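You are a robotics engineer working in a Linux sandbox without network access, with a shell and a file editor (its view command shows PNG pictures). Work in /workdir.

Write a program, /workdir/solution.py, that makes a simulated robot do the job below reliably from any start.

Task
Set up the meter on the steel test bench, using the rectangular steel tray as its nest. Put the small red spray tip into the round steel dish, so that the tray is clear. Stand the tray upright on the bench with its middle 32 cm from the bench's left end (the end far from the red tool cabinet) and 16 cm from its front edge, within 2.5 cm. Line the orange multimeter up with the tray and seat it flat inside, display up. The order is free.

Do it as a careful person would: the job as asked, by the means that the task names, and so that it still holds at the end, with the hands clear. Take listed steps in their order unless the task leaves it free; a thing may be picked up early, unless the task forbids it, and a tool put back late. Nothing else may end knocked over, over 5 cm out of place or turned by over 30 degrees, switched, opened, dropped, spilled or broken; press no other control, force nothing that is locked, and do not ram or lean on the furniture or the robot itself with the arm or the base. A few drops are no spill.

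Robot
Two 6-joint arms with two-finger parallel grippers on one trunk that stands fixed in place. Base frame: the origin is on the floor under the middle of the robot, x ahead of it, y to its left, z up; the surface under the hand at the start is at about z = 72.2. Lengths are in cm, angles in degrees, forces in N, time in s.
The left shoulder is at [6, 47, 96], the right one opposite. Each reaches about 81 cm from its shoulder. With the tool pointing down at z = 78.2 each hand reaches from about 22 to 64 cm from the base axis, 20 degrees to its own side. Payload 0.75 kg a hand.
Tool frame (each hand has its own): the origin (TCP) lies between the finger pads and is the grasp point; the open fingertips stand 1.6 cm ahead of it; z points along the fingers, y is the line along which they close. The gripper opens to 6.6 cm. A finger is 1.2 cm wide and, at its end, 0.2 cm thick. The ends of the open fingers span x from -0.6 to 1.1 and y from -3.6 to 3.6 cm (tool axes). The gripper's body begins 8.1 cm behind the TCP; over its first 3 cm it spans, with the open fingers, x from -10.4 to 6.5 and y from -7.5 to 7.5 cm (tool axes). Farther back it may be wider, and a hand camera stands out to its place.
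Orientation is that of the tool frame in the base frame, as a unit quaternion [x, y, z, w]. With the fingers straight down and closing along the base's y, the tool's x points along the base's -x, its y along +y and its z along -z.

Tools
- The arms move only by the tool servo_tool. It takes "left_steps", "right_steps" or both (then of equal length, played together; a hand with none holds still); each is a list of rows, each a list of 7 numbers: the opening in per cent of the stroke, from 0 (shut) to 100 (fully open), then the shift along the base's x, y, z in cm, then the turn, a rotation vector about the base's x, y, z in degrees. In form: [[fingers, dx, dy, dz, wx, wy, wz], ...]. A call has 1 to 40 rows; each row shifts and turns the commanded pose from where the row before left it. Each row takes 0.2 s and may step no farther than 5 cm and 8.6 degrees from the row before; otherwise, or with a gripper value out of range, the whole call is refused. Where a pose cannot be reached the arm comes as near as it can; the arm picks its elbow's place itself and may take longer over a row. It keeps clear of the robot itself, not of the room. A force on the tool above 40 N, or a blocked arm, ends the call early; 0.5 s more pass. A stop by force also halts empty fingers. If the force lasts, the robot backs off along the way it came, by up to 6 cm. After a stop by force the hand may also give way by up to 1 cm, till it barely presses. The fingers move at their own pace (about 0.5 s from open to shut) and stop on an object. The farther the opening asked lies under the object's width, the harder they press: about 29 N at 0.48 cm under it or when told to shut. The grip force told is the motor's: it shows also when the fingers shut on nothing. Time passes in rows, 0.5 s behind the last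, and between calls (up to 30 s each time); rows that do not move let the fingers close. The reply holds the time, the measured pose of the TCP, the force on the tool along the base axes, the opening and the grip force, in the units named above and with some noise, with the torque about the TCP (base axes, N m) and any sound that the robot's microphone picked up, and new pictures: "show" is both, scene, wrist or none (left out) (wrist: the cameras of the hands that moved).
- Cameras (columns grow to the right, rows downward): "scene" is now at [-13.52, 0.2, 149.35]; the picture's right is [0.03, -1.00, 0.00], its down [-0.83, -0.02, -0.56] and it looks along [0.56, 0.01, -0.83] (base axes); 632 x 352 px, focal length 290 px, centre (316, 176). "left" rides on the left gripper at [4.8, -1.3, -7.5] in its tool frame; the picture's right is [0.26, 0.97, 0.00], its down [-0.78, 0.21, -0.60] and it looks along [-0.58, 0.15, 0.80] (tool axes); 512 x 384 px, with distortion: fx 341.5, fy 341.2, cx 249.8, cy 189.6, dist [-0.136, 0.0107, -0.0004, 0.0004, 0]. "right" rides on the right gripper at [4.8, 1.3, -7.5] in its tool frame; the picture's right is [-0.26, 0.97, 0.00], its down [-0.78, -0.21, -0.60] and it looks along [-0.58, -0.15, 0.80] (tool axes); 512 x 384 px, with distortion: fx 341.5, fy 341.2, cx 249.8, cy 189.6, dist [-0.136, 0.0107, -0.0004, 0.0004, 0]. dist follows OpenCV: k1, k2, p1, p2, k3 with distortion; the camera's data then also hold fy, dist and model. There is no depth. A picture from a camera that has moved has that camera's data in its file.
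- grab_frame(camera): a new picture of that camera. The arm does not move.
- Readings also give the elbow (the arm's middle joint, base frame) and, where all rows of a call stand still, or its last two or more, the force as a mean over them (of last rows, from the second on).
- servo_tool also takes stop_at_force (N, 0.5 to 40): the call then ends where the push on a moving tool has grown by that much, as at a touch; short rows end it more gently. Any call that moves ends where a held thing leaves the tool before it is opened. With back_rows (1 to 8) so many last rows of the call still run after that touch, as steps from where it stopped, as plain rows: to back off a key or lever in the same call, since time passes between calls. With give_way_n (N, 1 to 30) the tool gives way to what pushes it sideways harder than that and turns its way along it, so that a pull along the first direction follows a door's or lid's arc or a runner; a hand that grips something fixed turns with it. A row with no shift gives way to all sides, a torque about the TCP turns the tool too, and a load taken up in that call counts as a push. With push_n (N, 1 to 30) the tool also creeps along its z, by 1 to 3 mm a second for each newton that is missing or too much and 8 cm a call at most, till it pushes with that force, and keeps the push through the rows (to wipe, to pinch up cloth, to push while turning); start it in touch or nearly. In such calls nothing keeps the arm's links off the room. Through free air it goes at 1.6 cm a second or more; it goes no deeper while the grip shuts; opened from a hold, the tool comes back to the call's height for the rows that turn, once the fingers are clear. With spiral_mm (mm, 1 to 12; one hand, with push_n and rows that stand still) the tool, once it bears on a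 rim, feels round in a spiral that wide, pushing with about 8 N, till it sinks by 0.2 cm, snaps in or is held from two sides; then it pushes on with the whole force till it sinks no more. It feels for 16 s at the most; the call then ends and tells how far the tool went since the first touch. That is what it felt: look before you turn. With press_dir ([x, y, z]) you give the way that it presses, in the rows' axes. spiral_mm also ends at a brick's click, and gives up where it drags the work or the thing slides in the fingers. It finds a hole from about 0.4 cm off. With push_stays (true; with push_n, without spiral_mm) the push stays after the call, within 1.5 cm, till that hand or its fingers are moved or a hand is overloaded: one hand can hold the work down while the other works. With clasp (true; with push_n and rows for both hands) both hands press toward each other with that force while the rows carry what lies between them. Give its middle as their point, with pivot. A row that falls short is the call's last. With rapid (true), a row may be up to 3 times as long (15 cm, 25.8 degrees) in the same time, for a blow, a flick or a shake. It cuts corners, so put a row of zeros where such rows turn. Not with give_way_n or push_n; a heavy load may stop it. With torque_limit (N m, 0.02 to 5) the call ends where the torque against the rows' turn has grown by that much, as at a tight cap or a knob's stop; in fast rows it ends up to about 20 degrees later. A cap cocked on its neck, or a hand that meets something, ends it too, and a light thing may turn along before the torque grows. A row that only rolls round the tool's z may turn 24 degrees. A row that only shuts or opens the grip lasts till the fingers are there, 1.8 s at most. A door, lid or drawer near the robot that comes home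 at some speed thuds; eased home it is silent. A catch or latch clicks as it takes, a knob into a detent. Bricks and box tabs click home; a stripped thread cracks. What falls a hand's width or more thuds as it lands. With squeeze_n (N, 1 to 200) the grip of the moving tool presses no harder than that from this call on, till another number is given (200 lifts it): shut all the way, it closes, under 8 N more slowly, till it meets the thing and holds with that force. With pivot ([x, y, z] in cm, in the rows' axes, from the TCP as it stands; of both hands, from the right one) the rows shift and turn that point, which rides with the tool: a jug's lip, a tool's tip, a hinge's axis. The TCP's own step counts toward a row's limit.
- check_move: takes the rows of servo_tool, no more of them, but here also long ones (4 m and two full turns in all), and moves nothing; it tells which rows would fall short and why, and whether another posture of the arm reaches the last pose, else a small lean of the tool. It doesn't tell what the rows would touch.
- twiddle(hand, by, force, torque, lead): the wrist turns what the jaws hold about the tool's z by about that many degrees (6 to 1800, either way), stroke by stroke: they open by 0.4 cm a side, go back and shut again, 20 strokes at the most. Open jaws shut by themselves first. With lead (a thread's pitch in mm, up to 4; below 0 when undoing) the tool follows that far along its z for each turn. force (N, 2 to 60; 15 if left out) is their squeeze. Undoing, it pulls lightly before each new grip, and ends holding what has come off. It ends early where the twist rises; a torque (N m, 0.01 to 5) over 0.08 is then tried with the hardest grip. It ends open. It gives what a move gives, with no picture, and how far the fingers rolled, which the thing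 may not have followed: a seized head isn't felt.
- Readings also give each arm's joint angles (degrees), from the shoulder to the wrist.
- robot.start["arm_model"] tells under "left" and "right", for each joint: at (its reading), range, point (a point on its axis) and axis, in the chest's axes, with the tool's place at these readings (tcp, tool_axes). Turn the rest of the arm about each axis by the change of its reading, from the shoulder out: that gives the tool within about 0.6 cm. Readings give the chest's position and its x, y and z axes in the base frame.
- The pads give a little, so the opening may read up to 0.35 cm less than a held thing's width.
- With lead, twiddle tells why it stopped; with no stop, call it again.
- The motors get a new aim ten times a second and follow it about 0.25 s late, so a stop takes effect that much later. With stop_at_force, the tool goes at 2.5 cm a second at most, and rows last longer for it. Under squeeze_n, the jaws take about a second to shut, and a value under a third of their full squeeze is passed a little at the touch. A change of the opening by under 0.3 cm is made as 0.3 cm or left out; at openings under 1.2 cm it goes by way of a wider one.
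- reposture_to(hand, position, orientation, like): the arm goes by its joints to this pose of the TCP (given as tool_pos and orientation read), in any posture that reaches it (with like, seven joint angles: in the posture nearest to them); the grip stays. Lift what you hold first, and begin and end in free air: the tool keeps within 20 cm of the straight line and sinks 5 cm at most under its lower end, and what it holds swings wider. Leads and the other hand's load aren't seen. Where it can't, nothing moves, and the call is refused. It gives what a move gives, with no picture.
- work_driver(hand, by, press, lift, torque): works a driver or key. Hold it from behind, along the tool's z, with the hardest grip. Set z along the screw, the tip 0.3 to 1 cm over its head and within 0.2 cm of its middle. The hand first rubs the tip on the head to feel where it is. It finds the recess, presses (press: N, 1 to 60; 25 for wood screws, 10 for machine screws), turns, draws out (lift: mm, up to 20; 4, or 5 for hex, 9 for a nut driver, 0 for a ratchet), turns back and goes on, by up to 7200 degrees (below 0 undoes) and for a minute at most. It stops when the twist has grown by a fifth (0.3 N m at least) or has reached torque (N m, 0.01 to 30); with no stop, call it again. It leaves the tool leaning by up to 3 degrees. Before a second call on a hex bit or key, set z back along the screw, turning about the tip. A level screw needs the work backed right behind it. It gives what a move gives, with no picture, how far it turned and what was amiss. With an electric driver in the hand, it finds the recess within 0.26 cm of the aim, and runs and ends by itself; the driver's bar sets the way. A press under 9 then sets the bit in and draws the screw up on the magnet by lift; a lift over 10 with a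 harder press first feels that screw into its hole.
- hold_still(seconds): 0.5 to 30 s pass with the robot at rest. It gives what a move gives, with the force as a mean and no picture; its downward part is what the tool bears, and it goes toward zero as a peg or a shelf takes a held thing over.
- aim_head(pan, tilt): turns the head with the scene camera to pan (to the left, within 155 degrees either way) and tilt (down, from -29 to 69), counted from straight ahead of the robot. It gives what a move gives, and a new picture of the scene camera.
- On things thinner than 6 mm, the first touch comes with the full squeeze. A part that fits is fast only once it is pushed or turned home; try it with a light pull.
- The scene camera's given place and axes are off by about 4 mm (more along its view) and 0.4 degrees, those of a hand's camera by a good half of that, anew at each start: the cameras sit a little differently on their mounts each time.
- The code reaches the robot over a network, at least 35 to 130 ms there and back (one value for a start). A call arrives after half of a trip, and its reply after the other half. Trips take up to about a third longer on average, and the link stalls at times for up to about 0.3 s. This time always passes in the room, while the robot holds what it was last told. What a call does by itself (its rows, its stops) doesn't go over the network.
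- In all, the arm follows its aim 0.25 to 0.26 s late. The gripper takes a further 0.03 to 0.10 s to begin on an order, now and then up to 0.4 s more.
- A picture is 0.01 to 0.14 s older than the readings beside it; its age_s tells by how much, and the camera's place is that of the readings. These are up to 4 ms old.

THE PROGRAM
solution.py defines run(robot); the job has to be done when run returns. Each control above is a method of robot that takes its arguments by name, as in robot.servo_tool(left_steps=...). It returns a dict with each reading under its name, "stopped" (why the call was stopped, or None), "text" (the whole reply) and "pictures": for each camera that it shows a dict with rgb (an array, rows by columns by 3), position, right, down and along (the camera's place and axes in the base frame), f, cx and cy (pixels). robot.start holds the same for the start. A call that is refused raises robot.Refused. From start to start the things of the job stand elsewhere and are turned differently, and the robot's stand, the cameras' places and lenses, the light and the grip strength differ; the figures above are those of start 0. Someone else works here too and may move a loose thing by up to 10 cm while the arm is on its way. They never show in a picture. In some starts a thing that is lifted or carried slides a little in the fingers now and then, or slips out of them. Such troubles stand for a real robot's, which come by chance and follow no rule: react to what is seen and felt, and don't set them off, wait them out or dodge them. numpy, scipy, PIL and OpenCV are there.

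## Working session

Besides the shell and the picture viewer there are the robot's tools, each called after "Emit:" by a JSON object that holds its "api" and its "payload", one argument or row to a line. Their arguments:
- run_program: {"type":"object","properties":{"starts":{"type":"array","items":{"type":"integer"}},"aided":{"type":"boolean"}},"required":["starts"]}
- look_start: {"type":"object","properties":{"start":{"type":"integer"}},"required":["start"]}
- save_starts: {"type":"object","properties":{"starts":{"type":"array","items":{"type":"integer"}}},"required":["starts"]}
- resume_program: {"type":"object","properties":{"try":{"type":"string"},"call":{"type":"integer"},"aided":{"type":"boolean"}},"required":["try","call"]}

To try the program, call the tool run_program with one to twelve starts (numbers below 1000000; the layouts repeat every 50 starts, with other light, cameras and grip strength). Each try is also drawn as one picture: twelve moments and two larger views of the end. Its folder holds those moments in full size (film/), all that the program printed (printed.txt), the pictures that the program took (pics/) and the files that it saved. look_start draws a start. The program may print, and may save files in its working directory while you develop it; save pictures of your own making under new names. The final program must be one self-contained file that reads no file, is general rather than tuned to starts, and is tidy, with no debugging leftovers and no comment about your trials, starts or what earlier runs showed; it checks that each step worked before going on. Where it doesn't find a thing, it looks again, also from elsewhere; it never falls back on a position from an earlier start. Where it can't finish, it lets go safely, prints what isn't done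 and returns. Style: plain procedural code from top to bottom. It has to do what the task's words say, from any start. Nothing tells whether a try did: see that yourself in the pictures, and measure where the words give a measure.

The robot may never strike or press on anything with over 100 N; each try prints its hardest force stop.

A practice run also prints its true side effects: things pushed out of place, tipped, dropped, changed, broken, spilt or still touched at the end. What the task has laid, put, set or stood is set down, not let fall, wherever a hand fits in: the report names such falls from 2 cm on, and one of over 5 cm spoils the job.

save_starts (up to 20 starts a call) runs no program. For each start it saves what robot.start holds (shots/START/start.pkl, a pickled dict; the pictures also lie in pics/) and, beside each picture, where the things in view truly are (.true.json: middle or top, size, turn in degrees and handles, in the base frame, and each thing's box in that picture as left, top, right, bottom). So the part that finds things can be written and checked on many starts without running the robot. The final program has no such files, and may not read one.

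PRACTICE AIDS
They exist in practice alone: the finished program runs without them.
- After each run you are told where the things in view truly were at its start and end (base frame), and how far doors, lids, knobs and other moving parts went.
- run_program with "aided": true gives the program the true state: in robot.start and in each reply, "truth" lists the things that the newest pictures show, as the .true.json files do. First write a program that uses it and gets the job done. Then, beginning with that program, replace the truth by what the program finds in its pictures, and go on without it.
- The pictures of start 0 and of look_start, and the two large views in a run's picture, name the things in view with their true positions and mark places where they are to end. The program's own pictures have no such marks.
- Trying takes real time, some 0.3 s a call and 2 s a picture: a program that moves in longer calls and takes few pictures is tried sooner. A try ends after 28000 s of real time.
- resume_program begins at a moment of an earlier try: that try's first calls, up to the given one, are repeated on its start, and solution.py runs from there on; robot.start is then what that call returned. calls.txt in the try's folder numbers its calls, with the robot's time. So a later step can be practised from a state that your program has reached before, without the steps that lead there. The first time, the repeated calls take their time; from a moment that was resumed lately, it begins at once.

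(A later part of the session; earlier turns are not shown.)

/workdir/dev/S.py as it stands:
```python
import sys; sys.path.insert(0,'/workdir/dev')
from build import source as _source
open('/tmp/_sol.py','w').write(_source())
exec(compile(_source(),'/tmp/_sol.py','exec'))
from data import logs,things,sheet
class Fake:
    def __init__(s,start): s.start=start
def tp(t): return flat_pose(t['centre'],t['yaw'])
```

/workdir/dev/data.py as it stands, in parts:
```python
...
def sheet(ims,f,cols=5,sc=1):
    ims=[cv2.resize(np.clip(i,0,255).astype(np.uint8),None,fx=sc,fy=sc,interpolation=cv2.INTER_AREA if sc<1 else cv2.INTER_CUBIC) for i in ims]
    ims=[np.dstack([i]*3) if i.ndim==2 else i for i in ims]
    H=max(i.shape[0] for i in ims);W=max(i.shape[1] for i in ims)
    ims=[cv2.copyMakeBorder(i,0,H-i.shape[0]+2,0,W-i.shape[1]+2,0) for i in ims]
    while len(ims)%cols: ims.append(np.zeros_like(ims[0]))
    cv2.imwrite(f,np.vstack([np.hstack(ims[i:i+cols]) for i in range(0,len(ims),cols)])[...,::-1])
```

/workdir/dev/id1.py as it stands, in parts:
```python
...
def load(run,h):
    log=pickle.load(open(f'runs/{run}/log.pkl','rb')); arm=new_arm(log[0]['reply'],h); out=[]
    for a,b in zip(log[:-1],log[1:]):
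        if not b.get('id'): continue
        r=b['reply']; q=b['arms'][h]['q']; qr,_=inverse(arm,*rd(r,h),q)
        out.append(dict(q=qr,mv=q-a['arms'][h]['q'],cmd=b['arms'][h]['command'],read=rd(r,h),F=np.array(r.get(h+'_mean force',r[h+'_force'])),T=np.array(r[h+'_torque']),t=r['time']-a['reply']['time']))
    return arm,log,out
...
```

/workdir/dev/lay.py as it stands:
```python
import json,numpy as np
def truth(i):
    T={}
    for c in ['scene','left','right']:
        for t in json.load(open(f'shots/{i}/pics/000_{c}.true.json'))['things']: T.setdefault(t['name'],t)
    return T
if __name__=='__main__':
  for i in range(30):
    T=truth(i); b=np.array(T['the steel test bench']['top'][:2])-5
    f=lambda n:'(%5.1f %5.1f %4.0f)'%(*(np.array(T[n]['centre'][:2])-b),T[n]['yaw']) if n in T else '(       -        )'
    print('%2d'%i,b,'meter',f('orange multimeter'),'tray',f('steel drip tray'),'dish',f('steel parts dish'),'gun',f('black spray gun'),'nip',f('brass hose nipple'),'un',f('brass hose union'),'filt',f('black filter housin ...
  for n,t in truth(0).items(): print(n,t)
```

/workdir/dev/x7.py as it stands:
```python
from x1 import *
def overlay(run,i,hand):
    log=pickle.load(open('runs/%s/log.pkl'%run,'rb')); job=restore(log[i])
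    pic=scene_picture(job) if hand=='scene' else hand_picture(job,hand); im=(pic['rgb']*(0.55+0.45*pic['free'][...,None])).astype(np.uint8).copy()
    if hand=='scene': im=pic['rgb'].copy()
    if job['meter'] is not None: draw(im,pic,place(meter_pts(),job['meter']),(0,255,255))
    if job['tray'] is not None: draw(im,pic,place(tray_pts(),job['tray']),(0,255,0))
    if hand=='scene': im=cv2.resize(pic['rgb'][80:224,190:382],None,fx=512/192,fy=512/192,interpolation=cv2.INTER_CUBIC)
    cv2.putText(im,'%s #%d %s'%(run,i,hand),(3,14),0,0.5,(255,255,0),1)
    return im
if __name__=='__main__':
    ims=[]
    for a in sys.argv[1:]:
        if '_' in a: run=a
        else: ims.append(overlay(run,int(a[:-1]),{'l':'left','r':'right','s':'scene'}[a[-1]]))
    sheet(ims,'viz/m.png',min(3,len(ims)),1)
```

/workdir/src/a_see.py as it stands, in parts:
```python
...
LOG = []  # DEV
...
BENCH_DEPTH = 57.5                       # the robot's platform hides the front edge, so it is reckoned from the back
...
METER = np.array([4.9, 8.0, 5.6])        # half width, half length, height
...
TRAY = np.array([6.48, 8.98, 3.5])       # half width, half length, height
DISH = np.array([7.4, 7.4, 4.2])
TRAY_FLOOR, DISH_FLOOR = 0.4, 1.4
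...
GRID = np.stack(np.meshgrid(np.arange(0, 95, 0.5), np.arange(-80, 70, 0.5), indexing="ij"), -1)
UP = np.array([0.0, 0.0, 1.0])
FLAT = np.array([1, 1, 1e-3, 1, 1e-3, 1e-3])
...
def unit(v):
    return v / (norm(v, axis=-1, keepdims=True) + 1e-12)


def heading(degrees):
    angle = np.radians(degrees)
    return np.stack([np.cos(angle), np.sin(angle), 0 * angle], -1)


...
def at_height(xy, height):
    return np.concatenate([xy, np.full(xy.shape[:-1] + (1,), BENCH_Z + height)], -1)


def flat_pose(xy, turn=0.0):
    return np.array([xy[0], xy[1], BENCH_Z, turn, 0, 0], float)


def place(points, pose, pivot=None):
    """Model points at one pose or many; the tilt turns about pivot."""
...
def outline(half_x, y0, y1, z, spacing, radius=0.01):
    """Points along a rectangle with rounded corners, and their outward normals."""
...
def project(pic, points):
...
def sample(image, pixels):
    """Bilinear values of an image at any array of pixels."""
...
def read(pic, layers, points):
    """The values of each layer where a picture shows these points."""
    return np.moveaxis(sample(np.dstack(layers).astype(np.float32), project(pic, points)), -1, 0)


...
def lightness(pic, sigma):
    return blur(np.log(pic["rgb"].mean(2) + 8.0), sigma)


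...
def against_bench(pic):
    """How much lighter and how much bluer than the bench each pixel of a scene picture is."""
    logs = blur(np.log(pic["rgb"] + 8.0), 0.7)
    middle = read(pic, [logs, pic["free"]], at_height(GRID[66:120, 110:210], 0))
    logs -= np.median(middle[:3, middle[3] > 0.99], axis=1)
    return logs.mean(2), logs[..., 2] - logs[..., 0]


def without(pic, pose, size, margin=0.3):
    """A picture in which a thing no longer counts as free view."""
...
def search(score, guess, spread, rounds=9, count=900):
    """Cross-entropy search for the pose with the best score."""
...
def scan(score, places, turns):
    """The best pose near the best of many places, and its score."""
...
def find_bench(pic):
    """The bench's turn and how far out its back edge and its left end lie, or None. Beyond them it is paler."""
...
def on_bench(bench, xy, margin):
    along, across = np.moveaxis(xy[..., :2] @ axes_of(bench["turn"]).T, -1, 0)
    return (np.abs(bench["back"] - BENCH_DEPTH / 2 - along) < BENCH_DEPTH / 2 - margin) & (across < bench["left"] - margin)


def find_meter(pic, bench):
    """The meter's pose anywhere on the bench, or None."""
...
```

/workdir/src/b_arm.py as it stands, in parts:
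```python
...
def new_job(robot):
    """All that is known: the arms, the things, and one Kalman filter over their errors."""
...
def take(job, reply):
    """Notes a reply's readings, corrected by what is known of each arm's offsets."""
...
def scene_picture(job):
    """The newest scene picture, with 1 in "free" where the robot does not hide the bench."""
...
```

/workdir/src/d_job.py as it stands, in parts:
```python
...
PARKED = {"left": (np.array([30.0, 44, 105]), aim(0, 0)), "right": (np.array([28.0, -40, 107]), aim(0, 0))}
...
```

```bash
cd /workdir; for s in 26 0 22; do echo "=== $s"; grep -A22 -m1 "carry_meter" runs/020_start$s/dev.txt | cut -c1-200 | sed '/== done/q'; done; grep -E "^   (tray|dish) " runs/020_start2/dev.txt | head -20
```

```text
=== 26
   carry_meter [0.1] {'left': np.float64(-94.95415566739746), 'right': np.float64(90.04584433260254)}
   #47 l [ 0.03  0.   -0.26] [ 1. 65.  2.] F23 r [0.08 0.31 0.11] [ 2. 64.  3.] F12
   observe left meter [ 0.19 -0.49  0.19  0.67  0.39 -0.16] view 1.00 found 1.00 chi 1.5 [0.17 0.14 0.37 0.63 0.75 0.84]
   observe right meter [-0.14  0.11 -0.12 -0.07 -0.89 -0.45] view 1.00 found 0.95 chi 1.7 [0.25 0.27 0.4  0.46 1.11 1.04]
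   #48 l [ 0.02 -0.03 -0.33] [ 77.  32. -10.] F6 r [-0.03 -0.2  -0.16] [ 86.  51. -54.] F7
   observe left meter [-0.35 -0.15  0.13 -0.26  0.09  0.09] view 0.78 found 0.69 chi 0.7 [0.15 0.08 0.3  0.6  0.92 0.85]
   observe right meter [-0.05 -0.04  0.18 -0.34 -0.58 -0.02] view 0.80 found 0.76 chi 0.5 [0.15 0.07 0.29 0.59 0.89 0.85]
   #49 l [ 0.07  0.09 -0.24] [ 82.  30. -15.] F19 r [ 0.13 -0.01  0.09] [ 96.  49. -65.] F12
   observe left meter [-0.33 -0.17  0.2  -0.18  0.06 -0.03] view 0.78 found 0.69 chi 0.9 [0.1  0.1  0.19 0.54 0.67 0.63]
   observe right meter [-0.08 -0.06  0.12 -0.19 -0.37 -0.08] view 0.78 found 0.66 chi 0.4 [0.12 0.09 0.19 0.55 0.71 0.65]
   #50 l [0.03 0.14 0.18] [ 82.  31. -15.] F22 r [-0.2  -0.12  0.27] [ 95.  50. -65.] F16
   #51 l [-0.06  0.06  0.22] [75. 33. -8.] F21 r [-0.12 -0.03  0.31] [ 81.  52. -51.] F16
== done False
=== 0
   carry_meter [0.09] {'left': np.float64(-90.27593117223155), 'right': np.float64(89.72406882776845)}
   #55 l [-0.07  0.21 -0.22] [-3. 48.  8.] F3 r [ 0.19 -0.    0.02] [-3. 64.  5.] F12
   observe left meter [-0.45 -0.39  0.06 -0.91  0.39 -0.01] view 1.00 found 0.94 chi 1.3 [0.1  0.13 0.32 0.72 0.57 0.73]
   observe right meter [-0.03  0.22 -0.1  -1.1  -0.45 -0.51] view 1.00 found 1.00 chi 1.9 [0.21 0.35 0.4  0.39 1.35 0.91]
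   #56 l [-0.2   0.12 -0.36] [67. 35.  2.] F5 r [-0.19  0.09 -0.17] [ 76.  50. -46.] F6
   observe left meter [-0.3  -0.19 -0.   -0.4  -0.1   0.08] view 0.78 found 0.76 chi 0.7 [0.15 0.08 0.31 0.61 0.91 0.89]
   observe right meter [ 0.15  0.2  -0.09  0.15  0.38  0.55] view 0.76 found 0.73 chi 1.1 [0.13 0.08 0.29 0.54 0.85 0.8 ]
   #57 l [ 0.01 -0.02 -0.19] [73. 33. -4.] F19 r [-0.14 -0.04 -0.04] [ 84.  48. -54.] F12
   observe left meter [-0.02  0.04 -0.01  0.11  0.02 -0.2 ] view 0.78 found 0.65 chi 0.1 [0.1  0.09 0.19 0.55 0.69 0.67]
   observe right meter [-0.09 -0.02  0.12 -0.47 -0.43 -0.67] view 0.75 found 0.64 chi 1.5 [0.1  0.09 0.18 0.52 0.69 0.65]
   #58 l [-0.05  0.1   0.2 ] [74. 34. -5.] F23 r [ 0.02 -0.12  0.31] [ 83.  49. -54.] F16
   #59 l [-0.04  0.15  0.1 ] [68. 37.  1.] F21 r [0.09 0.09 0.3 ] [ 72.  53. -43.] F15
== done False
=== 22
   carry_meter [0.08] {'left': np.float64(-89.1960132705111), 'right': np.float64(90.8039867294889)}
   #53 l [ 0.09  0.08 -0.37] [-1. 58.  0.] F19 r [-0.01  0.1  -0.1 ] [ 2. 67.  5.] F16
   observe left meter [-0.05 -0.33 -0.04 -0.08  0.41 -0.3 ] view 1.00 found 0.99 chi 0.9 [0.16 0.15 0.4  0.59 0.83 0.85]
   observe right meter [ 0.21  0.32  0.01 -0.02 -0.4   0.07] view 1.00 found 0.95 chi 0.8 [0.24 0.26 0.39 0.47 1.06 1.  ]
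   #54 l [-0.15 -0.25 -0.3 ] [ 85.  34. -29.] F5 r [-0.01  0.06 -0.06] [ 90.  42. -42.] F5
   observe left meter [-0.11 -0.45  0.4   0.19  0.03 -0.52] view 0.76 found 0.69 chi 2.6 [0.15 0.09 0.31 0.63 0.89 0.9 ]
   observe right meter [ 0.18  0.09  0.19 -0.18  0.17  0.06] view 0.80 found 0.78 chi 0.5 [0.15 0.08 0.3  0.61 0.89 0.83]
   #55 l [-0.19 -0.13 -0.28] [ 93.  33. -36.] F14 r [-0.   -0.13 -0.32] [ 98.  42. -50.] F10
   observe left meter [-0.05 -0.48  0.41  0.45 -0.03 -0.69] view 0.75 found 0.68 chi 3.6 [0.1  0.11 0.2  0.57 0.67 0.64]
   observe right meter [ 0.02 -0.04  0.09 -0.11 -0.16  0.13] view 0.78 found 0.66 chi 0.2 [0.11 0.09 0.19 0.54 0.66 0.64]
   #56 l [-0.07 -0.    0.04] [ 92.  33. -35.] F17 r [ 0.14 -0.11 -0.01] [ 98.  42. -50.] F14
   #57 l [-0.02 -0.05 -0.03] [ 81.  37. -25.] F16 r [-0.02 -0.15  0.14] [ 87.  44. -38.] F14
== done False
   tray [40.23 22.82 72.2  90.74 -0.    0.  ] 0.5679627386297406
   dish [ 28.65 -37.98] 0.42485473
   tray [40.25 22.83 72.2  91.14 -0.   -0.  ] 0.5550936764426975
   dish [60.75  8.  ] 0.4332143
   tray [40.35 22.77 72.2  90.96 -0.   -0.  ] 0.562496788943227
   dish [ 28.54 -38.11] 0.42669284
   tray width 0.24
   tray [ 47.69   7.61  72.2  173.85   0.     0.  ] 0.2880583429340244
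   dish [60.71  8.  ] 0.42508063
   tray [ 47.85   9.78  72.2  177.47   0.     0.  ] 0.3432179155247333
   dish [60.68  7.95] 0.45575398
   dish [ 28.68 -37.62] 0.41467565
   dish [ 28.5  -37.75] 0.41502464
   dish [60.49  7.79] 0.63749754
   tray [33.8  10.21 72.2  90.04 -0.   -0.  ] 0.3445379453564763
   dish [ 28.54 -37.87] 0.41052994
   tray [33.85 10.28 72.2  90.02  0.   -0.  ] 0.33754376480851744
   dish [ 28.51 -37.92] 0.41986832
   tray [33.78 10.24 72.2  89.88 -0.    0.  ] 0.32949385640006146
   dish [60.79  7.9 ] 0.409561
```

```bash
cd /workdir; python3 dev/x7.py 020_start26 49l 49r 020_start0 57l 57r 020_start22 55l 55r; python3 - <<'EOF'
import pickle,cv2,numpy as np
log=pickle.load(open('/workdir/runs/020_start2/log.pkl','rb'))
idx=[i for i,e in enumerate(log) if 'scene' in e['reply'].get('pictures',{})]; print(idx)
ims=[cv2.resize(log[i]['reply']['pictures']['scene']['rgb'][40:300,130:530],None,fx=2,fy=2,interpolation=cv2.INTER_CUBIC) for i in (idx[0],idx[5])]
cv2.imwrite('/workdir/viz/n.png',np.hstack(ims)[...,::-1])
EOF
```

```text
[0, 2, 4, 10, 12, 18, 28, 33, 40, 41, 42, 47, 52, 58, 69, 75, 81, 87, 93, 99]
```

View /workdir/viz/m.png

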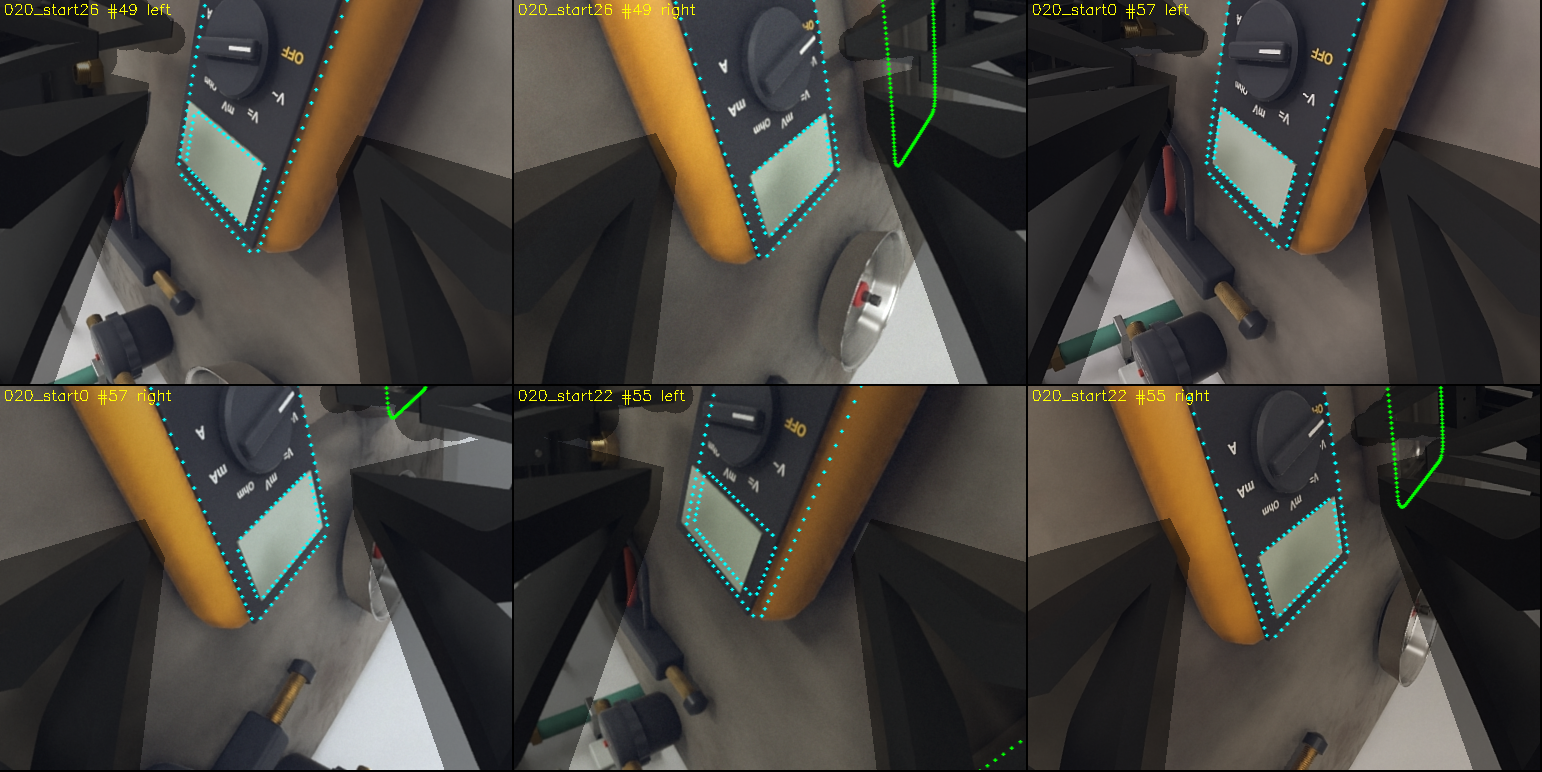

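View /workdir/viz/n.png

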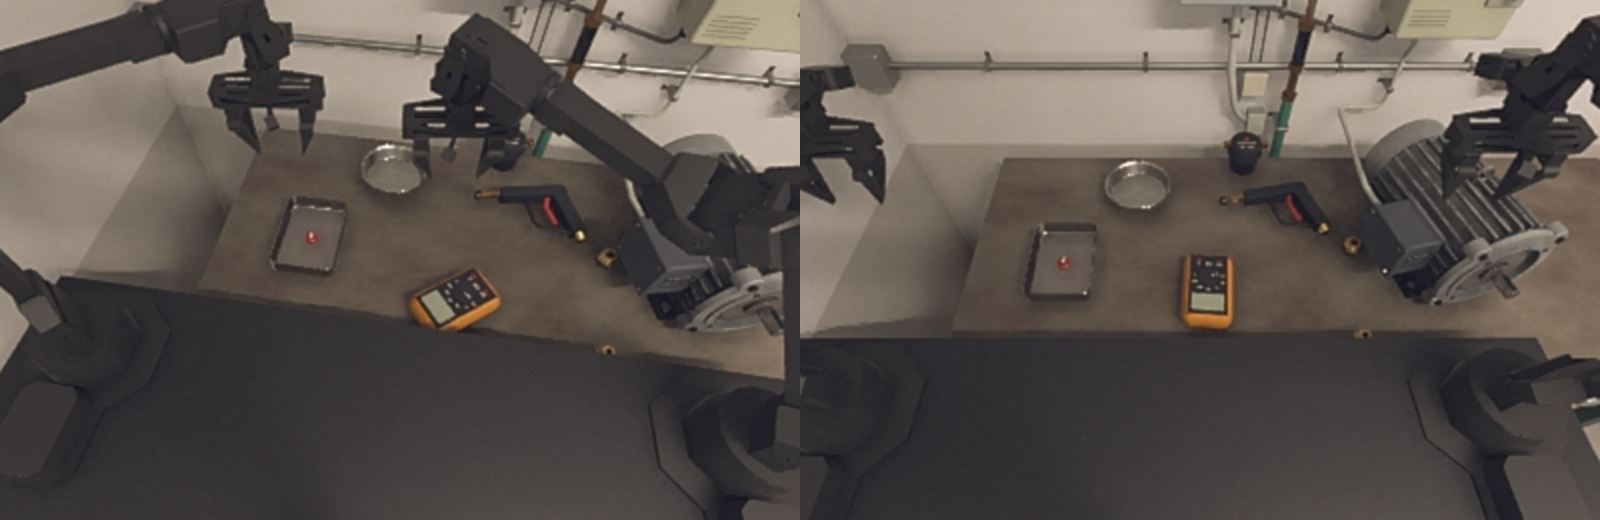

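```bash
cd /workdir; cat dev/data.py; ls runs | tr '\n' ' '; ls runs/018_start50; cat dev/ex10.py
```

```text
import sys,glob,pickle,re,time; sys.path.insert(0,'dev')
import numpy as np, cv2
from lay import truth as lay_truth
np.set_printoptions(precision=2,suppress=True,linewidth=220)
def logs(pat='01[34]_*'):
    for d in sorted(glob.glob('runs/'+pat),key=lambda s:int(s.split('start')[1])):
        yield int(d.split('start')[1]),pickle.load(open(d+'/log.pkl','rb'))
def things(log):
    T={}
    for e in log:
        for t in e['reply'].get('truth',[]): T.setdefault(t['name'],t)
    return T
def sheet(ims,f,cols=5,sc=1):
    ims=[cv2.resize(np.clip(i,0,255).astype(np.uint8),None,fx=sc,fy=sc,interpolation=cv2.INTER_AREA if sc<1 else cv2.INTER_CUBIC) for i in ims]
    ims=[np.dstack([i]*3) if i.ndim==2 else i for i in ims]
    H=max(i.shape[0] for i in ims);W=max(i.shape[1] for i in ims)
    ims=[cv2.copyMakeBorder(i,0,H-i.shape[0]+2,0,W-i.shape[1]+2,0) for i in ims]
    while len(ims)%cols: ims.append(np.zeros_like(ims[0]))
    cv2.imwrite(f,np.vstack([np.hstack(ims[i:i+cols]) for i in range(0,len(ims),cols)])[...,::-1])
003_start1 004_start1 005_start1 005_start16 006_start10 006_start24 006_start7 007_start25 008_start25 009_start25 010_start25 011_start12 011_start25 011_start3 012_start25 013_start0 013_start2 013_start3 013_start4 014_start1 014_start13 014_start17 014_start19 014_start20 014_start22 014_start26 014_start6 014_start7 014_start9 015_start13 016_start13 017_start13 017_start26 018_start50 018_start51 018_start52 018_start53 018_start54 018_start55 018_start56 018_start57 018_start58 018_start59 018_start60 018_start61 019_start13 019_start26 020_start0 020_start13 020_start2 020_start22 020_start26 020_start7 calls.txt
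film
film.png
job.pkl
log.pkl
pics
printed.txt
solution.py
def work(robot):
    job = new_job(robot)
    print(survey(job), {k: job[k] for k in ("goal", "meter", "tray", "dish", "tip")}, dev_truth(job))
    pickle.dump({k: v for k, v in job.items() if k != "robot"}, open("job.pkl", "wb"))
```

```bash
cd /workdir; cat dev/lay.py | head -30; cat > dev/scenes.py <<'EOF'
from x1 import *
import glob,os,io,contextlib
def truth_of(log,i):
    T={}
    for e in log[::-1]+log[:i+1]:
        for t in e['reply'].get('truth',[]): T[t['name']]=t
    return T
def build(d):
    f=d+'/scenes.pkl'
    if os.path.exists(f): return pickle.load(open(f,'rb'))
    log=pickle.load(open(d+'/log.pkl','rb')); out=[]; bench=None; last=None; s=int(d.split('start')[1])
    for i,e in enumerate(log):
        r=e['reply']
        if i==0 or 'scene' not in r.get('pictures',{}) or len(r['pictures'])>1: continue
        job=new_job(Fake(log[0]['reply'])); take(job,r); LOG.clear()
        if norm(job['left']['p']-PARKED['left'][0])>6 or norm(job['right']['p']-PARKED['right'][0])>6: continue
        T=truth_of(log,i)
        if 'steel drip tray' not in T:
            if i>2: continue
            T=lay_T(s%50)
        pic=scene_picture(job); bench=bench or find_bench(pic)
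        g=lambda n:flat_pose(T[n].get('centre',T[n].get('top')),T[n]['yaw'])
        case=dict(name=d[5:]+'#%d'%i,pic=pic,bench=bench,tray=g('steel drip tray'),dish=g('parts dish'),tip=g('red spray tip'),true_meter=g('orange multimeter'))
        key=np.r_[case['tray'],case['tip'],case['true_meter'],pic['along']*20].round()
        if last is not None and (key==last).all(): continue
        last=key
        with contextlib.redirect_stdout(io.StringIO()): case['meter']=find_meter(pic,bench)
        out.append(case)
    pickle.dump(out,open(f,'wb')); return out
def lay_T(k):
    T={}
    for f in sorted(glob.glob('shots/%d/pics/*.true.json'%k)):
        import json; j=json.load(open(f))
        for t in (j if isinstance(j,list) else j['things']): T[t['name']]=t
    return T
def cases(pat='0*'):
    out=[]
    for d in sorted(glob.glob('runs/'+pat)):
        if int(d[5:8])>=13 and os.path.exists(d+'/log.pkl'): out+=build(d)
    return out
if __name__=='__main__':
    C=cases(); print(len(C),sum(c['meter'] is None for c in C)); print([c['name'] for c in C])
EOF
time python3 dev/scenes.py
```

```text
import json,numpy as np
def truth(i):
    T={}
    for c in ['scene','left','right']:
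        for t in json.load(open(f'shots/{i}/pics/000_{c}.true.json'))['things']: T.setdefault(t['name'],t)
    return T
if __name__=='__main__':
  for i in range(30):
    T=truth(i); b=np.array(T['the steel test bench']['top'][:2])-5
    f=lambda n:'(%5.1f %5.1f %4.0f)'%(*(np.array(T[n]['centre'][:2])-b),T[n]['yaw']) if n in T else '(       -        )'
    print('%2d'%i,b,'meter',f('orange multimeter'),'tray',f('steel drip tray'),'dish',f('steel parts dish'),'gun',f('black spray gun'),'nip',f('brass hose nipple'),'un',f('brass hose union'),'filt',f('black filter housing'))
  for n,t in truth(0).items(): print(n,t)
91 0
['013_start0#2', '013_start2#2', '013_start3#2', '013_start4#2', '014_start1#2', '014_start13#2', '014_start17#2', '014_start19#2', '014_start20#2', '014_start22#2', '014_start26#2', '014_start6#2', '014_start7#2', '014_start9#2', '015_start13#2', '015_start13#9', '015_start13#19', '015_start13#26', '015_start13#33', '015_start13#40', '015_start13#47', '015_start13#54', '016_start13#2', '016_start13#12', '016_start13#24', '016_start13#40', '016_start13#52', '017_start13#2', '017_start13#12', '017_start13#25', '017_start13#40', '017_start13#56', '017_start26#2', '017_start26#11', '017_start26#34', '017_start26#48', '017_start26#58', '018_start50#2', '018_start51#2', '018_start52#2', '018_start53#2', '018_start54#2', '018_start55#2', '018_start56#2', '018_start57#2', '018_start58#2', '018_start59#2', '018_start60#2', '018_start61#2', '019_start13#2', '019_start13#12', '019_start13#25', '019_start13#47', '019_start26#2', '019_start26#6', '020_start0#2', '020_start0#10', '020_start0#18', '020_start0#30', '020_start0#40', '020_start0#54', '020_start13#2', '020_start13#12', '020_start13#27', '020_start13#49', '020_start2#2', '020_start2#10', '020_start2#18', '020_start2#28',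 '020_start2#33', '020_start2#47', '020_start2#69', '020_start22#2', '020_start22#10', '020_start22#18', '020_start22#28', '020_start22#42', '020_start22#52', '020_start22#88', '020_start26#2', '020_start26#6', '020_start26#14', '020_start26#22', '020_start26#32', '020_start26#46', '020_start7#2', '020_start7#10', '020_start7#18', '020_start7#28', '020_start7#42', '020_start7#66']
real	1m33.119s
user	1m26.887s
sys	0m7.974s
```

Emit:
{"api": "save_starts", "payload": {
  "starts": [100,101,102,103,104,105,106,107,108,109,110,111,112,113,114,115,116,117,118,119]
}}

```text
shots/100: start.pkl, pics/000_scene.true.json, pics/000_right.true.json, pics/000_left.true.json
shots/101: start.pkl, pics/000_scene.true.json, pics/000_right.true.json, pics/000_left.true.json
shots/102: start.pkl, pics/000_scene.true.json, pics/000_right.true.json, pics/000_left.true.json
shots/103: start.pkl, pics/000_scene.true.json, pics/000_right.true.json, pics/000_left.true.json
shots/104: start.pkl, pics/000_scene.true.json, pics/000_right.true.json, pics/000_left.true.json
shots/105: start.pkl, pics/000_scene.true.json, pics/000_right.true.json, pics/000_left.true.json
shots/106: start.pkl, pics/000_scene.true.json, pics/000_right.true.json, pics/000_left.true.json
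shots/107: start.pkl, pics/000_scene.true.json, pics/000_right.true.json, pics/000_left.true.json
shots/108: start.pkl, pics/000_scene.true.json, pics/000_right.true.json, pics/000_left.true.json
shots/109: start.pkl, pics/000_scene.true.json, pics/000_right.true.json, pics/000_left.true.json
shots/110: start.pkl, pics/000_scene.true.json, pics/000_right.true.json, pics/000_left.true.json
shots/111: start.pkl, pics/000_scene.true.json, pics/000_right.true.json, pics/000_left.true.json
shots/112: start.pkl, pics/000_scene.true.json, pics/000_right.true.json, pics/000_left.true.json
shots/113: start.pkl, pics/000_scene.true.json, pics/000_right.true.json, pics/000_left.true.json
shots/114: start.pkl, pics/000_scene.true.json, pics/000_right.true.json, pics/000_left.true.json
shots/115: start.pkl, pics/000_scene.true.json, pics/000_right.true.json, pics/000_left.true.json
shots/116: start.pkl, pics/000_scene.true.json, pics/000_right.true.json, pics/000_left.true.json
shots/117: start.pkl, pics/000_scene.true.json, pics/000_right.true.json, pics/000_left.true.json
shots/118: start.pkl, pics/000_scene.true.json, pics/000_right.true.json, pics/000_left.true.json
shots/119: start.pkl, pics/000_scene.true.json, pics/000_right.true.json, pics/000_left.true.json
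```

Emit:
{"api": "save_starts", "payload": {
  "starts": [120,121,122,123,124,125,126,127,128,129,170,171,172,173,174,175,176,177,178,179]
}}

```text
shots/120: start.pkl, pics/000_scene.true.json, pics/000_right.true.json, pics/000_left.true.json
shots/121: start.pkl, pics/000_scene.true.json, pics/000_right.true.json, pics/000_left.true.json
shots/122: start.pkl, pics/000_scene.true.json, pics/000_right.true.json, pics/000_left.true.json
shots/123: start.pkl, pics/000_scene.true.json, pics/000_right.true.json, pics/000_left.true.json
shots/124: start.pkl, pics/000_scene.true.json, pics/000_right.true.json, pics/000_left.true.json
shots/125: start.pkl, pics/000_scene.true.json, pics/000_right.true.json, pics/000_left.true.json
shots/126: start.pkl, pics/000_scene.true.json, pics/000_right.true.json, pics/000_left.true.json
shots/127: start.pkl, pics/000_scene.true.json, pics/000_right.true.json, pics/000_left.true.json
shots/128: start.pkl, pics/000_scene.true.json, pics/000_right.true.json, pics/000_left.true.json
shots/129: start.pkl, pics/000_scene.true.json, pics/000_right.true.json, pics/000_left.true.json
shots/170: start.pkl, pics/000_scene.true.json, pics/000_right.true.json, pics/000_left.true.json
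shots/171: start.pkl, pics/000_scene.true.json, pics/000_right.true.json, pics/000_left.true.json
shots/172: start.pkl, pics/000_scene.true.json, pics/000_right.true.json, pics/000_left.true.json
shots/173: start.pkl, pics/000_scene.true.json, pics/000_right.true.json, pics/000_left.true.json
shots/174: start.pkl, pics/000_scene.true.json, pics/000_right.true.json, pics/000_left.true.json
shots/175: start.pkl, pics/000_scene.true.json, pics/000_right.true.json, pics/000_left.true.json
shots/176: start.pkl, pics/000_scene.true.json, pics/000_right.true.json, pics/000_left.true.json
shots/177: start.pkl, pics/000_scene.true.json, pics/000_right.true.json, pics/000_left.true.json
shots/178: start.pkl, pics/000_scene.true.json, pics/000_right.true.json, pics/000_left.true.json
shots/179: start.pkl, pics/000_scene.true.json, pics/000_right.true.json, pics/000_left.true.json
```

```bash
cd /workdir; cat >> dev/scenes.py <<'EOF'
def shot_cases():
    f='/tmp/shotcases.pkl'
    if os.path.exists(f): return pickle.load(open(f,'rb'))
    out=[]
    for d in sorted(glob.glob('shots/*')):
        s=int(d[6:]); st=pickle.load(open(d+'/start.pkl','rb')); job=new_job(Fake(st)); LOG.clear()
        T={**lay_T(s%50),**lay_T(s)}; pic=scene_picture(job)
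        g=lambda n:flat_pose(T[n].get('centre',T[n].get('top')),T[n]['yaw'])
        b=np.array(T['the steel test bench']['top'][:2])-5
        if not all(n in T for n in ('steel drip tray','parts dish','red spray tip','orange multimeter')): continue
        out.append(dict(name='shot%d'%s,pic=pic,bench=dict(turn=0.,back=b[0]-16+BENCH_DEPTH,left=b[1]+32),tray=g('steel drip tray'),dish=g('parts dish'),tip=g('red spray tip'),true_meter=g('orange multimeter'),meter=g('orange multimeter')))
    pickle.dump(out,open(f,'wb')); return out
def visible(pic,pose,size):
    return read(pic,[pic['free']]*2,place(outline(size[0],-size[1],size[1],size[2],1.0,1.5)[0],pose))[0].mean()
EOF
cat > dev/y1.py <<'EOF'
from scenes import *
C=cases()+shot_cases()
def dish_score(pic,v):
    layers = np.dstack([lightness(pic, 0.7), pic["free"]])
    ring = heading(np.arange(0, 360, 12))
    if v==0:
        probes = np.vstack([ring * (DISH[0] + d) for d in (-1.8, -0.5, 0.8, 2.6)]) + UP * DISH[2]
        def score(poses):
            light, free = sample(layers, project(pic, place(probes, poses))).reshape(-1, 4, len(ring), 2).T
            step = np.clip(light[:, :2] - light[:, 2:].max(1, keepdims=True), -0.1, 0.35).mean(1)
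            return (step * free.min(1)).sum(0) / np.maximum(free.min(1).sum(0), 18) / 0.35
    else:
        layers = np.dstack([np.maximum(against_bench(pic)[0],[0,-0.15,-0.3,-0.05][v]), pic["free"]])
        probes = np.vstack([ring * (DISH[0] + d) for d in (-1.8, -0.5, 0.8, 2.6)]) + UP * DISH[2]
        def score(poses):
            light, free = sample(layers, project(pic, place(probes, poses))).reshape(-1, 4, len(ring), 2).T
            step = np.clip(light[:, :2] - light[:, 2:].max(1, keepdims=True), -0.1, 0.35).mean(1)
            return (step * free.min(1)).sum(0) / np.maximum(free.min(1).sum(0), 18) / 0.35
    return score
res=[]
for c in C:
    pic=without(c['pic'],c['meter'],METER); places=GRID[44::2,80::2]; places=places[on_bench(c['bench'],places,5)]
    row=[visible(pic,c['dish'],DISH)]
    for v in range(4):
        sc=dish_score(pic,v); d=norm(places-c['dish'][:2],axis=1)
        t=search(sc,c['dish'],FLAT*[1.5,1.5,1,8,1,1],5,100)
        poses=np.c_[at_height(places[d>6],0),np.zeros(((d>6).sum(),3))]; val=sc(poses); f=search(sc,poses[val.argmax()],FLAT*[.5,.5,1,8,1,1],4,100)
        row+=[t[1],f[1],*(f[0][:2]-c['dish'][:2])]
    res.append(row)
res=np.array(res); ok=res[:,0]>0.9
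for v in range(4):
    t,f=res[:,1+4*v],res[:,2+4*v]; print(v,'true',np.percentile(t[ok],[0,5,50]),'false',np.percentile(f,[50,95,100]),'margin',np.percentile((t-f)[ok],[0,5,50]),ok.sum())
    for k in np.argsort(-f)[:4]: print('   ',C[k]['name'],res[k,1+4*v:5+4*v])
    for k in np.argsort(t+9*~ok)[:3]: print('   low',C[k]['name'],res[k,1+4*v:5+4*v])
EOF
time python3 dev/y1.py 2>&1 | tail -40
```

```text
0 true [0.33 0.38 0.52] false [0.35 0.45 0.52] margin [-0.01  0.01  0.17] 123
    shot173 [  0.67   0.52   9.71 -32.72]
    shot100 [  0.59   0.51 -26.21 -40.49]
    shot10 [  0.64   0.49 -31.79 -45.03]
    shot0 [  0.82   0.49 -25.2  -40.98]
   low 020_start7#66 [  0.33   0.31 -31.95 -44.89]
   low 020_start7#42 [  0.34   0.34 -32.14 -45.  ]
   low 020_start7#2 [  0.37   0.31 -32.08 -44.92]
1 true [0.3  0.37 0.52] false [0.26 0.31 0.36] margin [0.04 0.13 0.26] 123
    shot29 [  0.67   0.36 -18.21  17.85]
    shot24 [  0.57   0.36 -22.57   9.19]
    shot109 [  0.54   0.33 -22.7    5.79]
    020_start26#46 [  0.48   0.32 -22.77  13.56]
   low 020_start7#66 [  0.3    0.15 -36.11 -11.93]
   low 020_start7#42 [  0.32   0.29 -29.15   1.98]
   low 020_start2#47 [  0.36   0.29 -30.76   1.28]
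2 true [0.33 0.38 0.52] false [0.31 0.37 0.44] margin [0.02 0.09 0.21] 123
    shot173 [  0.67   0.44  11.86 -33.66]
    shot110 [  0.52   0.41 -33.33 -43.59]
    shot100 [  0.59   0.41 -26.34 -40.18]
    shot10 [  0.65   0.4  -31.94 -44.85]
   low 020_start7#66 [  0.33   0.2  -31.82 -44.24]
   low 020_start7#42 [  0.34   0.32 -28.95   1.84]
   low 014_start7#2 [  0.37   0.29 -21.71  12.81]
3 true [0.23 0.32 0.5 ] false [0.2  0.26 0.41] margin [0.04 0.13 0.3 ] 123
    shot17 [ 0.8   0.41  3.99 -1.88]
    shot29 [  0.64   0.32 -18.08  17.85]
    shot24 [  0.55   0.3  -22.66   9.13]
    shot174 [  0.65   0.28 -21.99   9.76]
   low 020_start7#66 [  0.23   0.11 -35.98 -12.63]
   low 020_start7#42 [  0.26   0.22 -29.02   2.97]
   low 020_start2#47 [  0.29   0.21 -30.48   1.27]
real	0m45.532s
user	0m40.601s
sys	0m5.414s
```

```bash
cd /workdir; cat > dev/y2.py <<'EOF'
from scenes import *
C=cases()+shot_cases()
ims=[]; seen=set()
for c in C:
    k=c['name'].split('#')[0].split('start')[-1]
    if k in seen or visible(c['pic'],c['dish'],DISH)<0.9: continue
    seen.add(k)
    g=c['dish'][:2]+np.stack(np.meshgrid(np.arange(12,-12,-0.2),np.arange(12,-12,-0.2),indexing='ij'),-1)
    im=np.moveaxis(read(c['pic'],[c['pic']['rgb']],at_height(g,4.2)),0,-1); im=np.ascontiguousarray(im*(90/np.median(im)))
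    cv2.putText(im,k,(2,10),0,0.35,(255,255,0),1); ims.append(im)
print(len(ims)); sheet(ims,'viz/m.png',12,1)
EOF
python3 dev/y2.py
```

```text
58
```

View /workdir/viz/m.png

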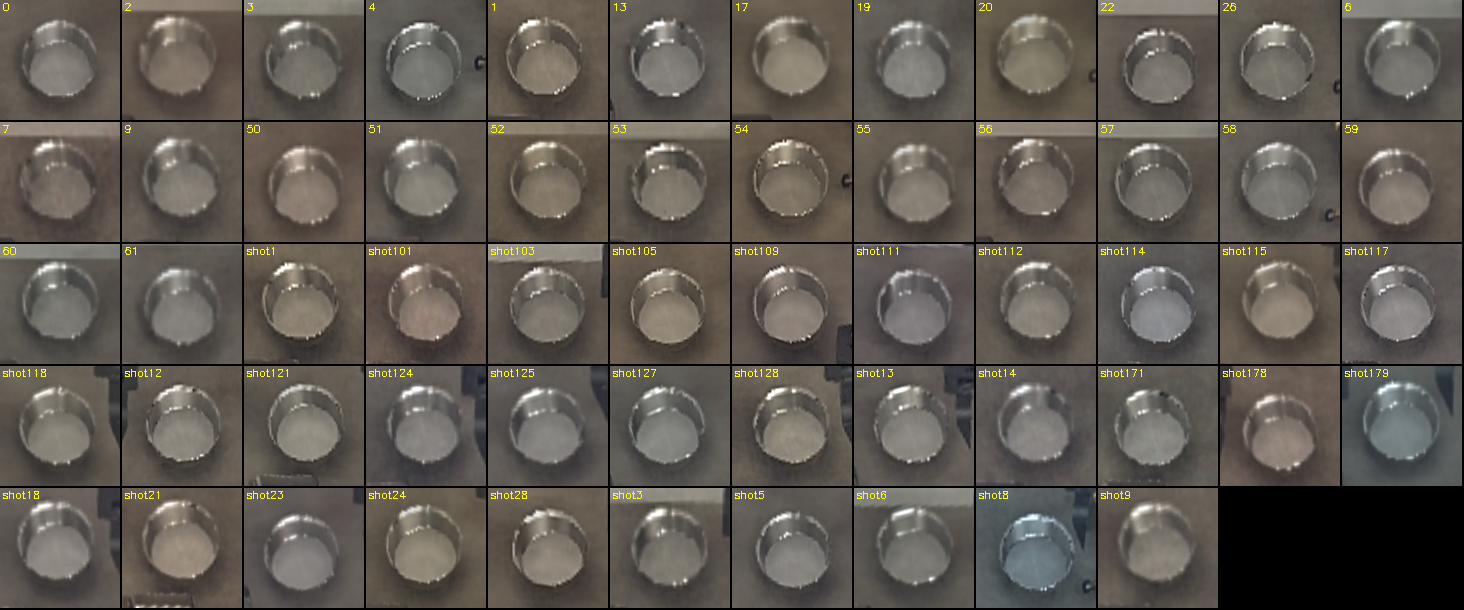

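```bash
cd /workdir; cat > dev/y1.py <<'EOF'
from scenes import *
C=cases()+shot_cases()
V=[(-0.3,1.0,0.15,0,0),(-0.3,1.0,0.15,1,0),(-0.3,1.0,0.15,1,1),(-0.3,1.0,0.25,1,1),(-0.3,0.8,0.1,1,1),(-0.4,1.3,0.2,1,1)]
def dish_score(pic,v):
    a,b,top,wf,wo=V[v]
    layers = np.dstack([against_bench(pic)[0], pic["free"]])
    ring = heading(np.arange(0, 360, 12))
    probes = np.vstack([ring * (DISH[0] + d) + UP * DISH[2] for d in (a, b, 2.6)]+[ring*3.5+UP*DISH_FLOOR+[1,0,0]])
    def score(poses):
        light, free = sample(layers, project(pic, place(probes, poses))).reshape(-1, 4, len(ring), 2).T
        step = np.clip((light[:,0]-light[:,1])/top,-1,1)+wf*np.clip(light[:,3]/0.2,-1,1)*0.5-wo*np.clip(-light[:,2]/0.3-1,0,1)
        return (step * free.min(1)).sum(0) / np.maximum(free.min(1).sum(0), 22)/(1+wf/2)
    return score
res=[]
for c in C:
    pic=without(c['pic'],c['meter'],METER); places=GRID[44::2,80::2]; places=places[on_bench(c['bench'],places,5)]
    row=[visible(pic,c['dish'],DISH)]
    for v in range(len(V)):
        sc=dish_score(pic,v); d=norm(places-c['dish'][:2],axis=1)
        t=search(sc,c['dish']*[1,1,1,0,0,0],FLAT*[1.5,1.5,1,8,1,1],5,100)
        poses=np.c_[at_height(places[d>6],0),np.zeros(((d>6).sum(),3))]; val=sc(poses); f=search(sc,poses[val.argmax()],FLAT*[.5,.5,1,8,1,1],4,100)
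        row+=[t[1],f[1],*(f[0][:2]-c['dish'][:2]),*(t[0][:2]-c['dish'][:2])]
    res.append(row)
res=np.array(res); ok=res[:,0]>0.9
for v in range(len(V)):
    t,f=res[:,1+6*v],res[:,2+6*v]; print(V[v],'true',np.percentile(t[ok],[0,5,50]),'false',np.percentile(f,[50,95,100]),'margin',np.percentile((t-f)[ok],[0,5,50]),res[ok,5+6*v:7+6*v].mean(0),res[ok,5+6*v:7+6*v].std(0))
    for k in np.argsort(-f)[:2]: print('   ',C[k]['name'],res[k,1+6*v:5+6*v])
EOF
time python3 dev/y1.py 2>&1 | tail -40
```

```text
(-0.3, 1.0, 0.15, 0, 0) true [0.67 0.74 0.87] false [0.51 0.59 0.62] margin [0.15 0.23 0.35] [0.35 0.31] [0.66 0.39]
    shot175 [  1.     0.62 -25.78 -48.33]
    015_start13#47 [  0.83   0.62 -10.66  12.65]
(-0.3, 1.0, 0.15, 1, 0) true [0.64 0.77 0.89] false [0.47 0.61 0.66] margin [0.12 0.25 0.43] [0.28 0.32] [0.66 0.38]
    shot175 [  1.     0.66 -25.7  -48.29]
    shot25 [  0.9    0.66 -25.2  -48.43]
(-0.3, 1.0, 0.15, 1, 1) true [0.64 0.77 0.89] false [0.44 0.54 0.57] margin [0.12 0.27 0.47] [0.25 0.31] [0.65 0.38]
    shot175 [  0.96   0.57 -25.74 -48.13]
    shot24 [  0.88   0.57 -21.13   8.14]
(-0.3, 1.0, 0.25, 1, 1) true [0.59 0.71 0.83] false [0.41 0.51 0.54] margin [0.12 0.25 0.44] [0.27 0.34] [0.65 0.39]
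    shot110 [  0.79   0.54 -22.23  16.92]
    shot12 [  0.84   0.53 -22.58   9.54]
(-0.3, 0.8, 0.1, 1, 1) true [0.67 0.8  0.91] false [0.44 0.54 0.61] margin [0.14 0.33 0.49] [0.28 0.31] [0.67 0.38]
    shot175 [  0.97   0.61 -25.49 -48.08]
    shot29 [  0.75   0.6  -18.1   18.67]
(-0.4, 1.3, 0.2, 1, 1) true [0.6  0.71 0.84] false [0.46 0.56 0.6 ] margin [0.1  0.19 0.4 ] [0.29 0.36] [0.64 0.4 ]
    shot24 [  0.84   0.6  -21.54   8.14]
    shot12 [  0.85   0.58 -22.32   9.68]
real	1m3.663s
user	0m56.517s
sys	0m7.758s
```

```bash
cd /workdir; cat > dev/sub.py <<'EOF'
def sub(f,a,b):
    s=open(f).read(); assert s.count(a)==1,(f,a,s.count(a)); open(f,'w').write(s.replace(a,b))
def func(f,name,new):
    import re
    s=open(f).read(); m=re.search(r'^def %s\(.*?(?=\n\n\n|\Z)'%name,s,re.S|re.M); assert m,name
    open(f,'w').write(s[:m.start()]+new.strip('\n')+s[m.end():] if new.strip() else s[:m.start()]+s[m.end():].lstrip('\n'))
A,B,C,D=['/workdir/src/%s.py'%n for n in ('a_see','b_arm','c_plan','d_job')]
EOF
python3 - <<'EOF'
import sys; sys.path.insert(0,'dev')
from sub import *
func(A,'find_dish','''
def find_dish(pic, bench):
    """The dish's pose in a scene picture, or None: a bright round rim and a pale floor, with plain bench round it."""
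    layers = np.dstack([against_bench(pic)[0], pic["free"]])
    ring = heading(np.arange(0, 360, 12))
    probes = np.vstack([ring * (DISH[0] + d) + UP * DISH[2] for d in (-0.3, 0.8, 2.6)] + [ring * 3.5 + [1, 0, DISH_FLOOR]])

    def score(poses):
        light, free = sample(layers, project(pic, place(probes, poses))).reshape(-1, 4, len(ring), 2).T
        rim, outside, around, floor = np.moveaxis(light, 1, 0)
        value = np.clip((rim - outside) / 0.1, -1, 1) + np.clip(floor / 0.4, -0.5, 0.5) - np.clip(-around / 0.3 - 1, 0, 1)
        return (value * free.min(1)).sum(0) / np.maximum(free.min(1).sum(0), 22) / 1.5

    places = GRID[44:, 80:]
    pose, value = scan(score, places[on_bench(bench, places, 5)], [0])
    print("   dish", pose[:2], value)  # DEV
    return pose if value > 0.62 else None
''')
EOF
cat > dev/y3.py <<'EOF'
from scenes import *
C=cases()+shot_cases()
V=[0,1,2,3,4]
def tray_score(pic,v):
    free=cv2.erode(pic["free"], np.ones((3, 3)))
    dark = (lightness(pic, 2.5) - lightness(pic, 0.7)) / [0.12,0.12,0.08,0.12,0.08][v]
    layers = np.dstack([np.clip(np.dstack([dark, np.abs(dark)]), -1, 1)*free[...,None],free,np.clip(against_bench(pic)[0]/0.15,-1,1)*free])
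    rim, out = outline(TRAY[0] - 0.1, 0.1 - TRAY[1], TRAY[1] - 0.1, 2.7, 2.0)
    floor = np.array([[x, y, TRAY[2] if v<3 else 2] for x in (-3.5, 0, 3.5) for y in (-6, -3, 3, 6)])
    probes = np.vstack([rim, rim - 1.2 * UP, floor])
    def score(poses):
        values = sample(layers, project(pic, place(probes, poses)))
        toward = unit(pic["position"] - poses[:, :3])
        facing = np.abs((place(out, poses * [0, 0, 0, 1, 0, 0]) * toward[:, None]).sum(-1))
        weight = np.tile(np.minimum(facing + 0.1, 0.35), 2)
        w=values[:, :2 * len(rim)]; f=values[:, 2 * len(rim):]
        den=weight.sum(1) if v==0 else (weight*(0.25+0.75*w[...,2])).sum(1)
        return (w[...,0] * weight).sum(1) / den - 0.7 * f[...,1].mean(1)+(0.2*f[...,3].mean(1) if v>=3 else 0)
    return score
res=[]
C=[c for c in C if norm(c['true_meter'][:2]-c['tray'][:2])>8][::1]
for c in C:
    pic=without(c['pic'],c['meter'],METER); pic=without(pic,c['dish'],DISH)
    places = np.stack(np.meshgrid(np.arange(22, 72, 1.2), np.arange(-25, 50, 1.2)), -1); places=places[on_bench(c['bench'],places,4)]
    row=[visible(pic,c['tray'],TRAY)]; d=norm(places-c['tray'][:2],axis=1); pl=places[d>6]
    poses = np.vstack([np.c_[at_height(pl, 0), np.tile([turn, 0, 0], (len(pl), 1))] for turn in range(0,180,15)])
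    for v in range(len(V)):
        sc=tray_score(pic,v)
        t=search(sc,c['tray'],FLAT*[1.5,1.5,1,8,1,1],5,100)
        val=sc(poses); f=search(sc,poses[val.argmax()],FLAT*[.7,.7,1,8,1,1],4,100)
        row+=[t[1],f[1],*(f[0][:2]-c['tray'][:2]),*(t[0][:2]-c['tray'][:2])]
    res.append(row)
res=np.array(res); ok=(res[:,0]>0.9)|np.array(['#' in c['name'] for c in C])
for v in range(len(V)):
    t,f=res[:,1+6*v],res[:,2+6*v]; print(V[v],'true',np.percentile(t[ok],[0,5,50]),'false',np.percentile(f,[50,95,100]),'margin',np.percentile((t-f)[ok],[0,5,50]),res[ok,5+6*v:7+6*v].mean(0),res[ok,5+6*v:7+6*v].std(0))
    for k in np.argsort(-f)[:2]: print('   ',C[k]['name'],res[k,1+6*v:5+6*v])
    for k in np.argsort(t+9*~ok)[:2]: print('   low',C[k]['name'],res[k,1+6*v:5+6*v])
EOF
time python3 dev/y3.py 2>&1 | tail -40
```

```text
0 true [0.26 0.39 0.56] false [0.23 0.28 0.3 ] margin [0.03 0.15 0.33] [-0.06  0.05] [0.52 0.4 ]
    018_start60#2 [ 0.54  0.3   1.56 12.84]
    018_start50#2 [ 0.52  0.3   0.13 12.26]
   low 020_start2#33 [ 0.26  0.2  31.71 14.79]
   low 020_start2#28 [ 0.27  0.23 18.53  1.29]
1 true [0.38 0.43 0.56] false [0.33 0.44 0.48] margin [0.03 0.07 0.23] [-0.05  0.06] [0.53 0.4 ]
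    018_start61#2 [  0.51   0.48  23.84 -13.16]
    shot116 [  0.52   0.48  34.32 -34.54]
   low 020_start2#28 [ 0.38  0.33 18.48  1.31]
   low 020_start2#33 [ 0.39  0.34 18.31  0.57]
2 true [0.37 0.44 0.57] false [0.37 0.46 0.57] margin [-0.09  0.04  0.2 ] [-0.05  0.03] [0.54 0.39]
    018_start61#2 [  0.48   0.57  23.76 -15.59]
    shot116 [  0.52   0.52  34.43 -34.58]
   low 020_start2#28 [ 0.37  0.45 30.31 -0.38]
   low 020_start2#33 [ 0.38  0.26 31.72 14.75]
3 true [0.57 0.61 0.77] false [0.33 0.44 0.54] margin [0.15 0.24 0.44] [0.03 0.07] [0.52 0.4 ]
    018_start61#2 [  0.69   0.54  24.56 -13.49]
    shot116 [  0.8    0.49  34.42 -34.59]
   low 020_start2#47 [ 0.57  0.35 29.02  0.64]
   low 020_start2#28 [ 0.58  0.39 29.81 -0.51]
4 true [0.58 0.62 0.77] false [0.39 0.49 0.67] margin [-0.01  0.17  0.4 ] [0.03 0.05] [0.51 0.4 ]
    018_start61#2 [  0.66   0.67  24.53 -15.4 ]
    shot11 [  0.74   0.58  24.85 -12.9 ]
   low 020_start2#28 [ 0.58  0.45 30.24 -0.34]
   low 014_start9#2 [ 0.6   0.44 29.49 -5.32]
real	3m0.025s
user	2m40.442s
sys	0m23.923s
```

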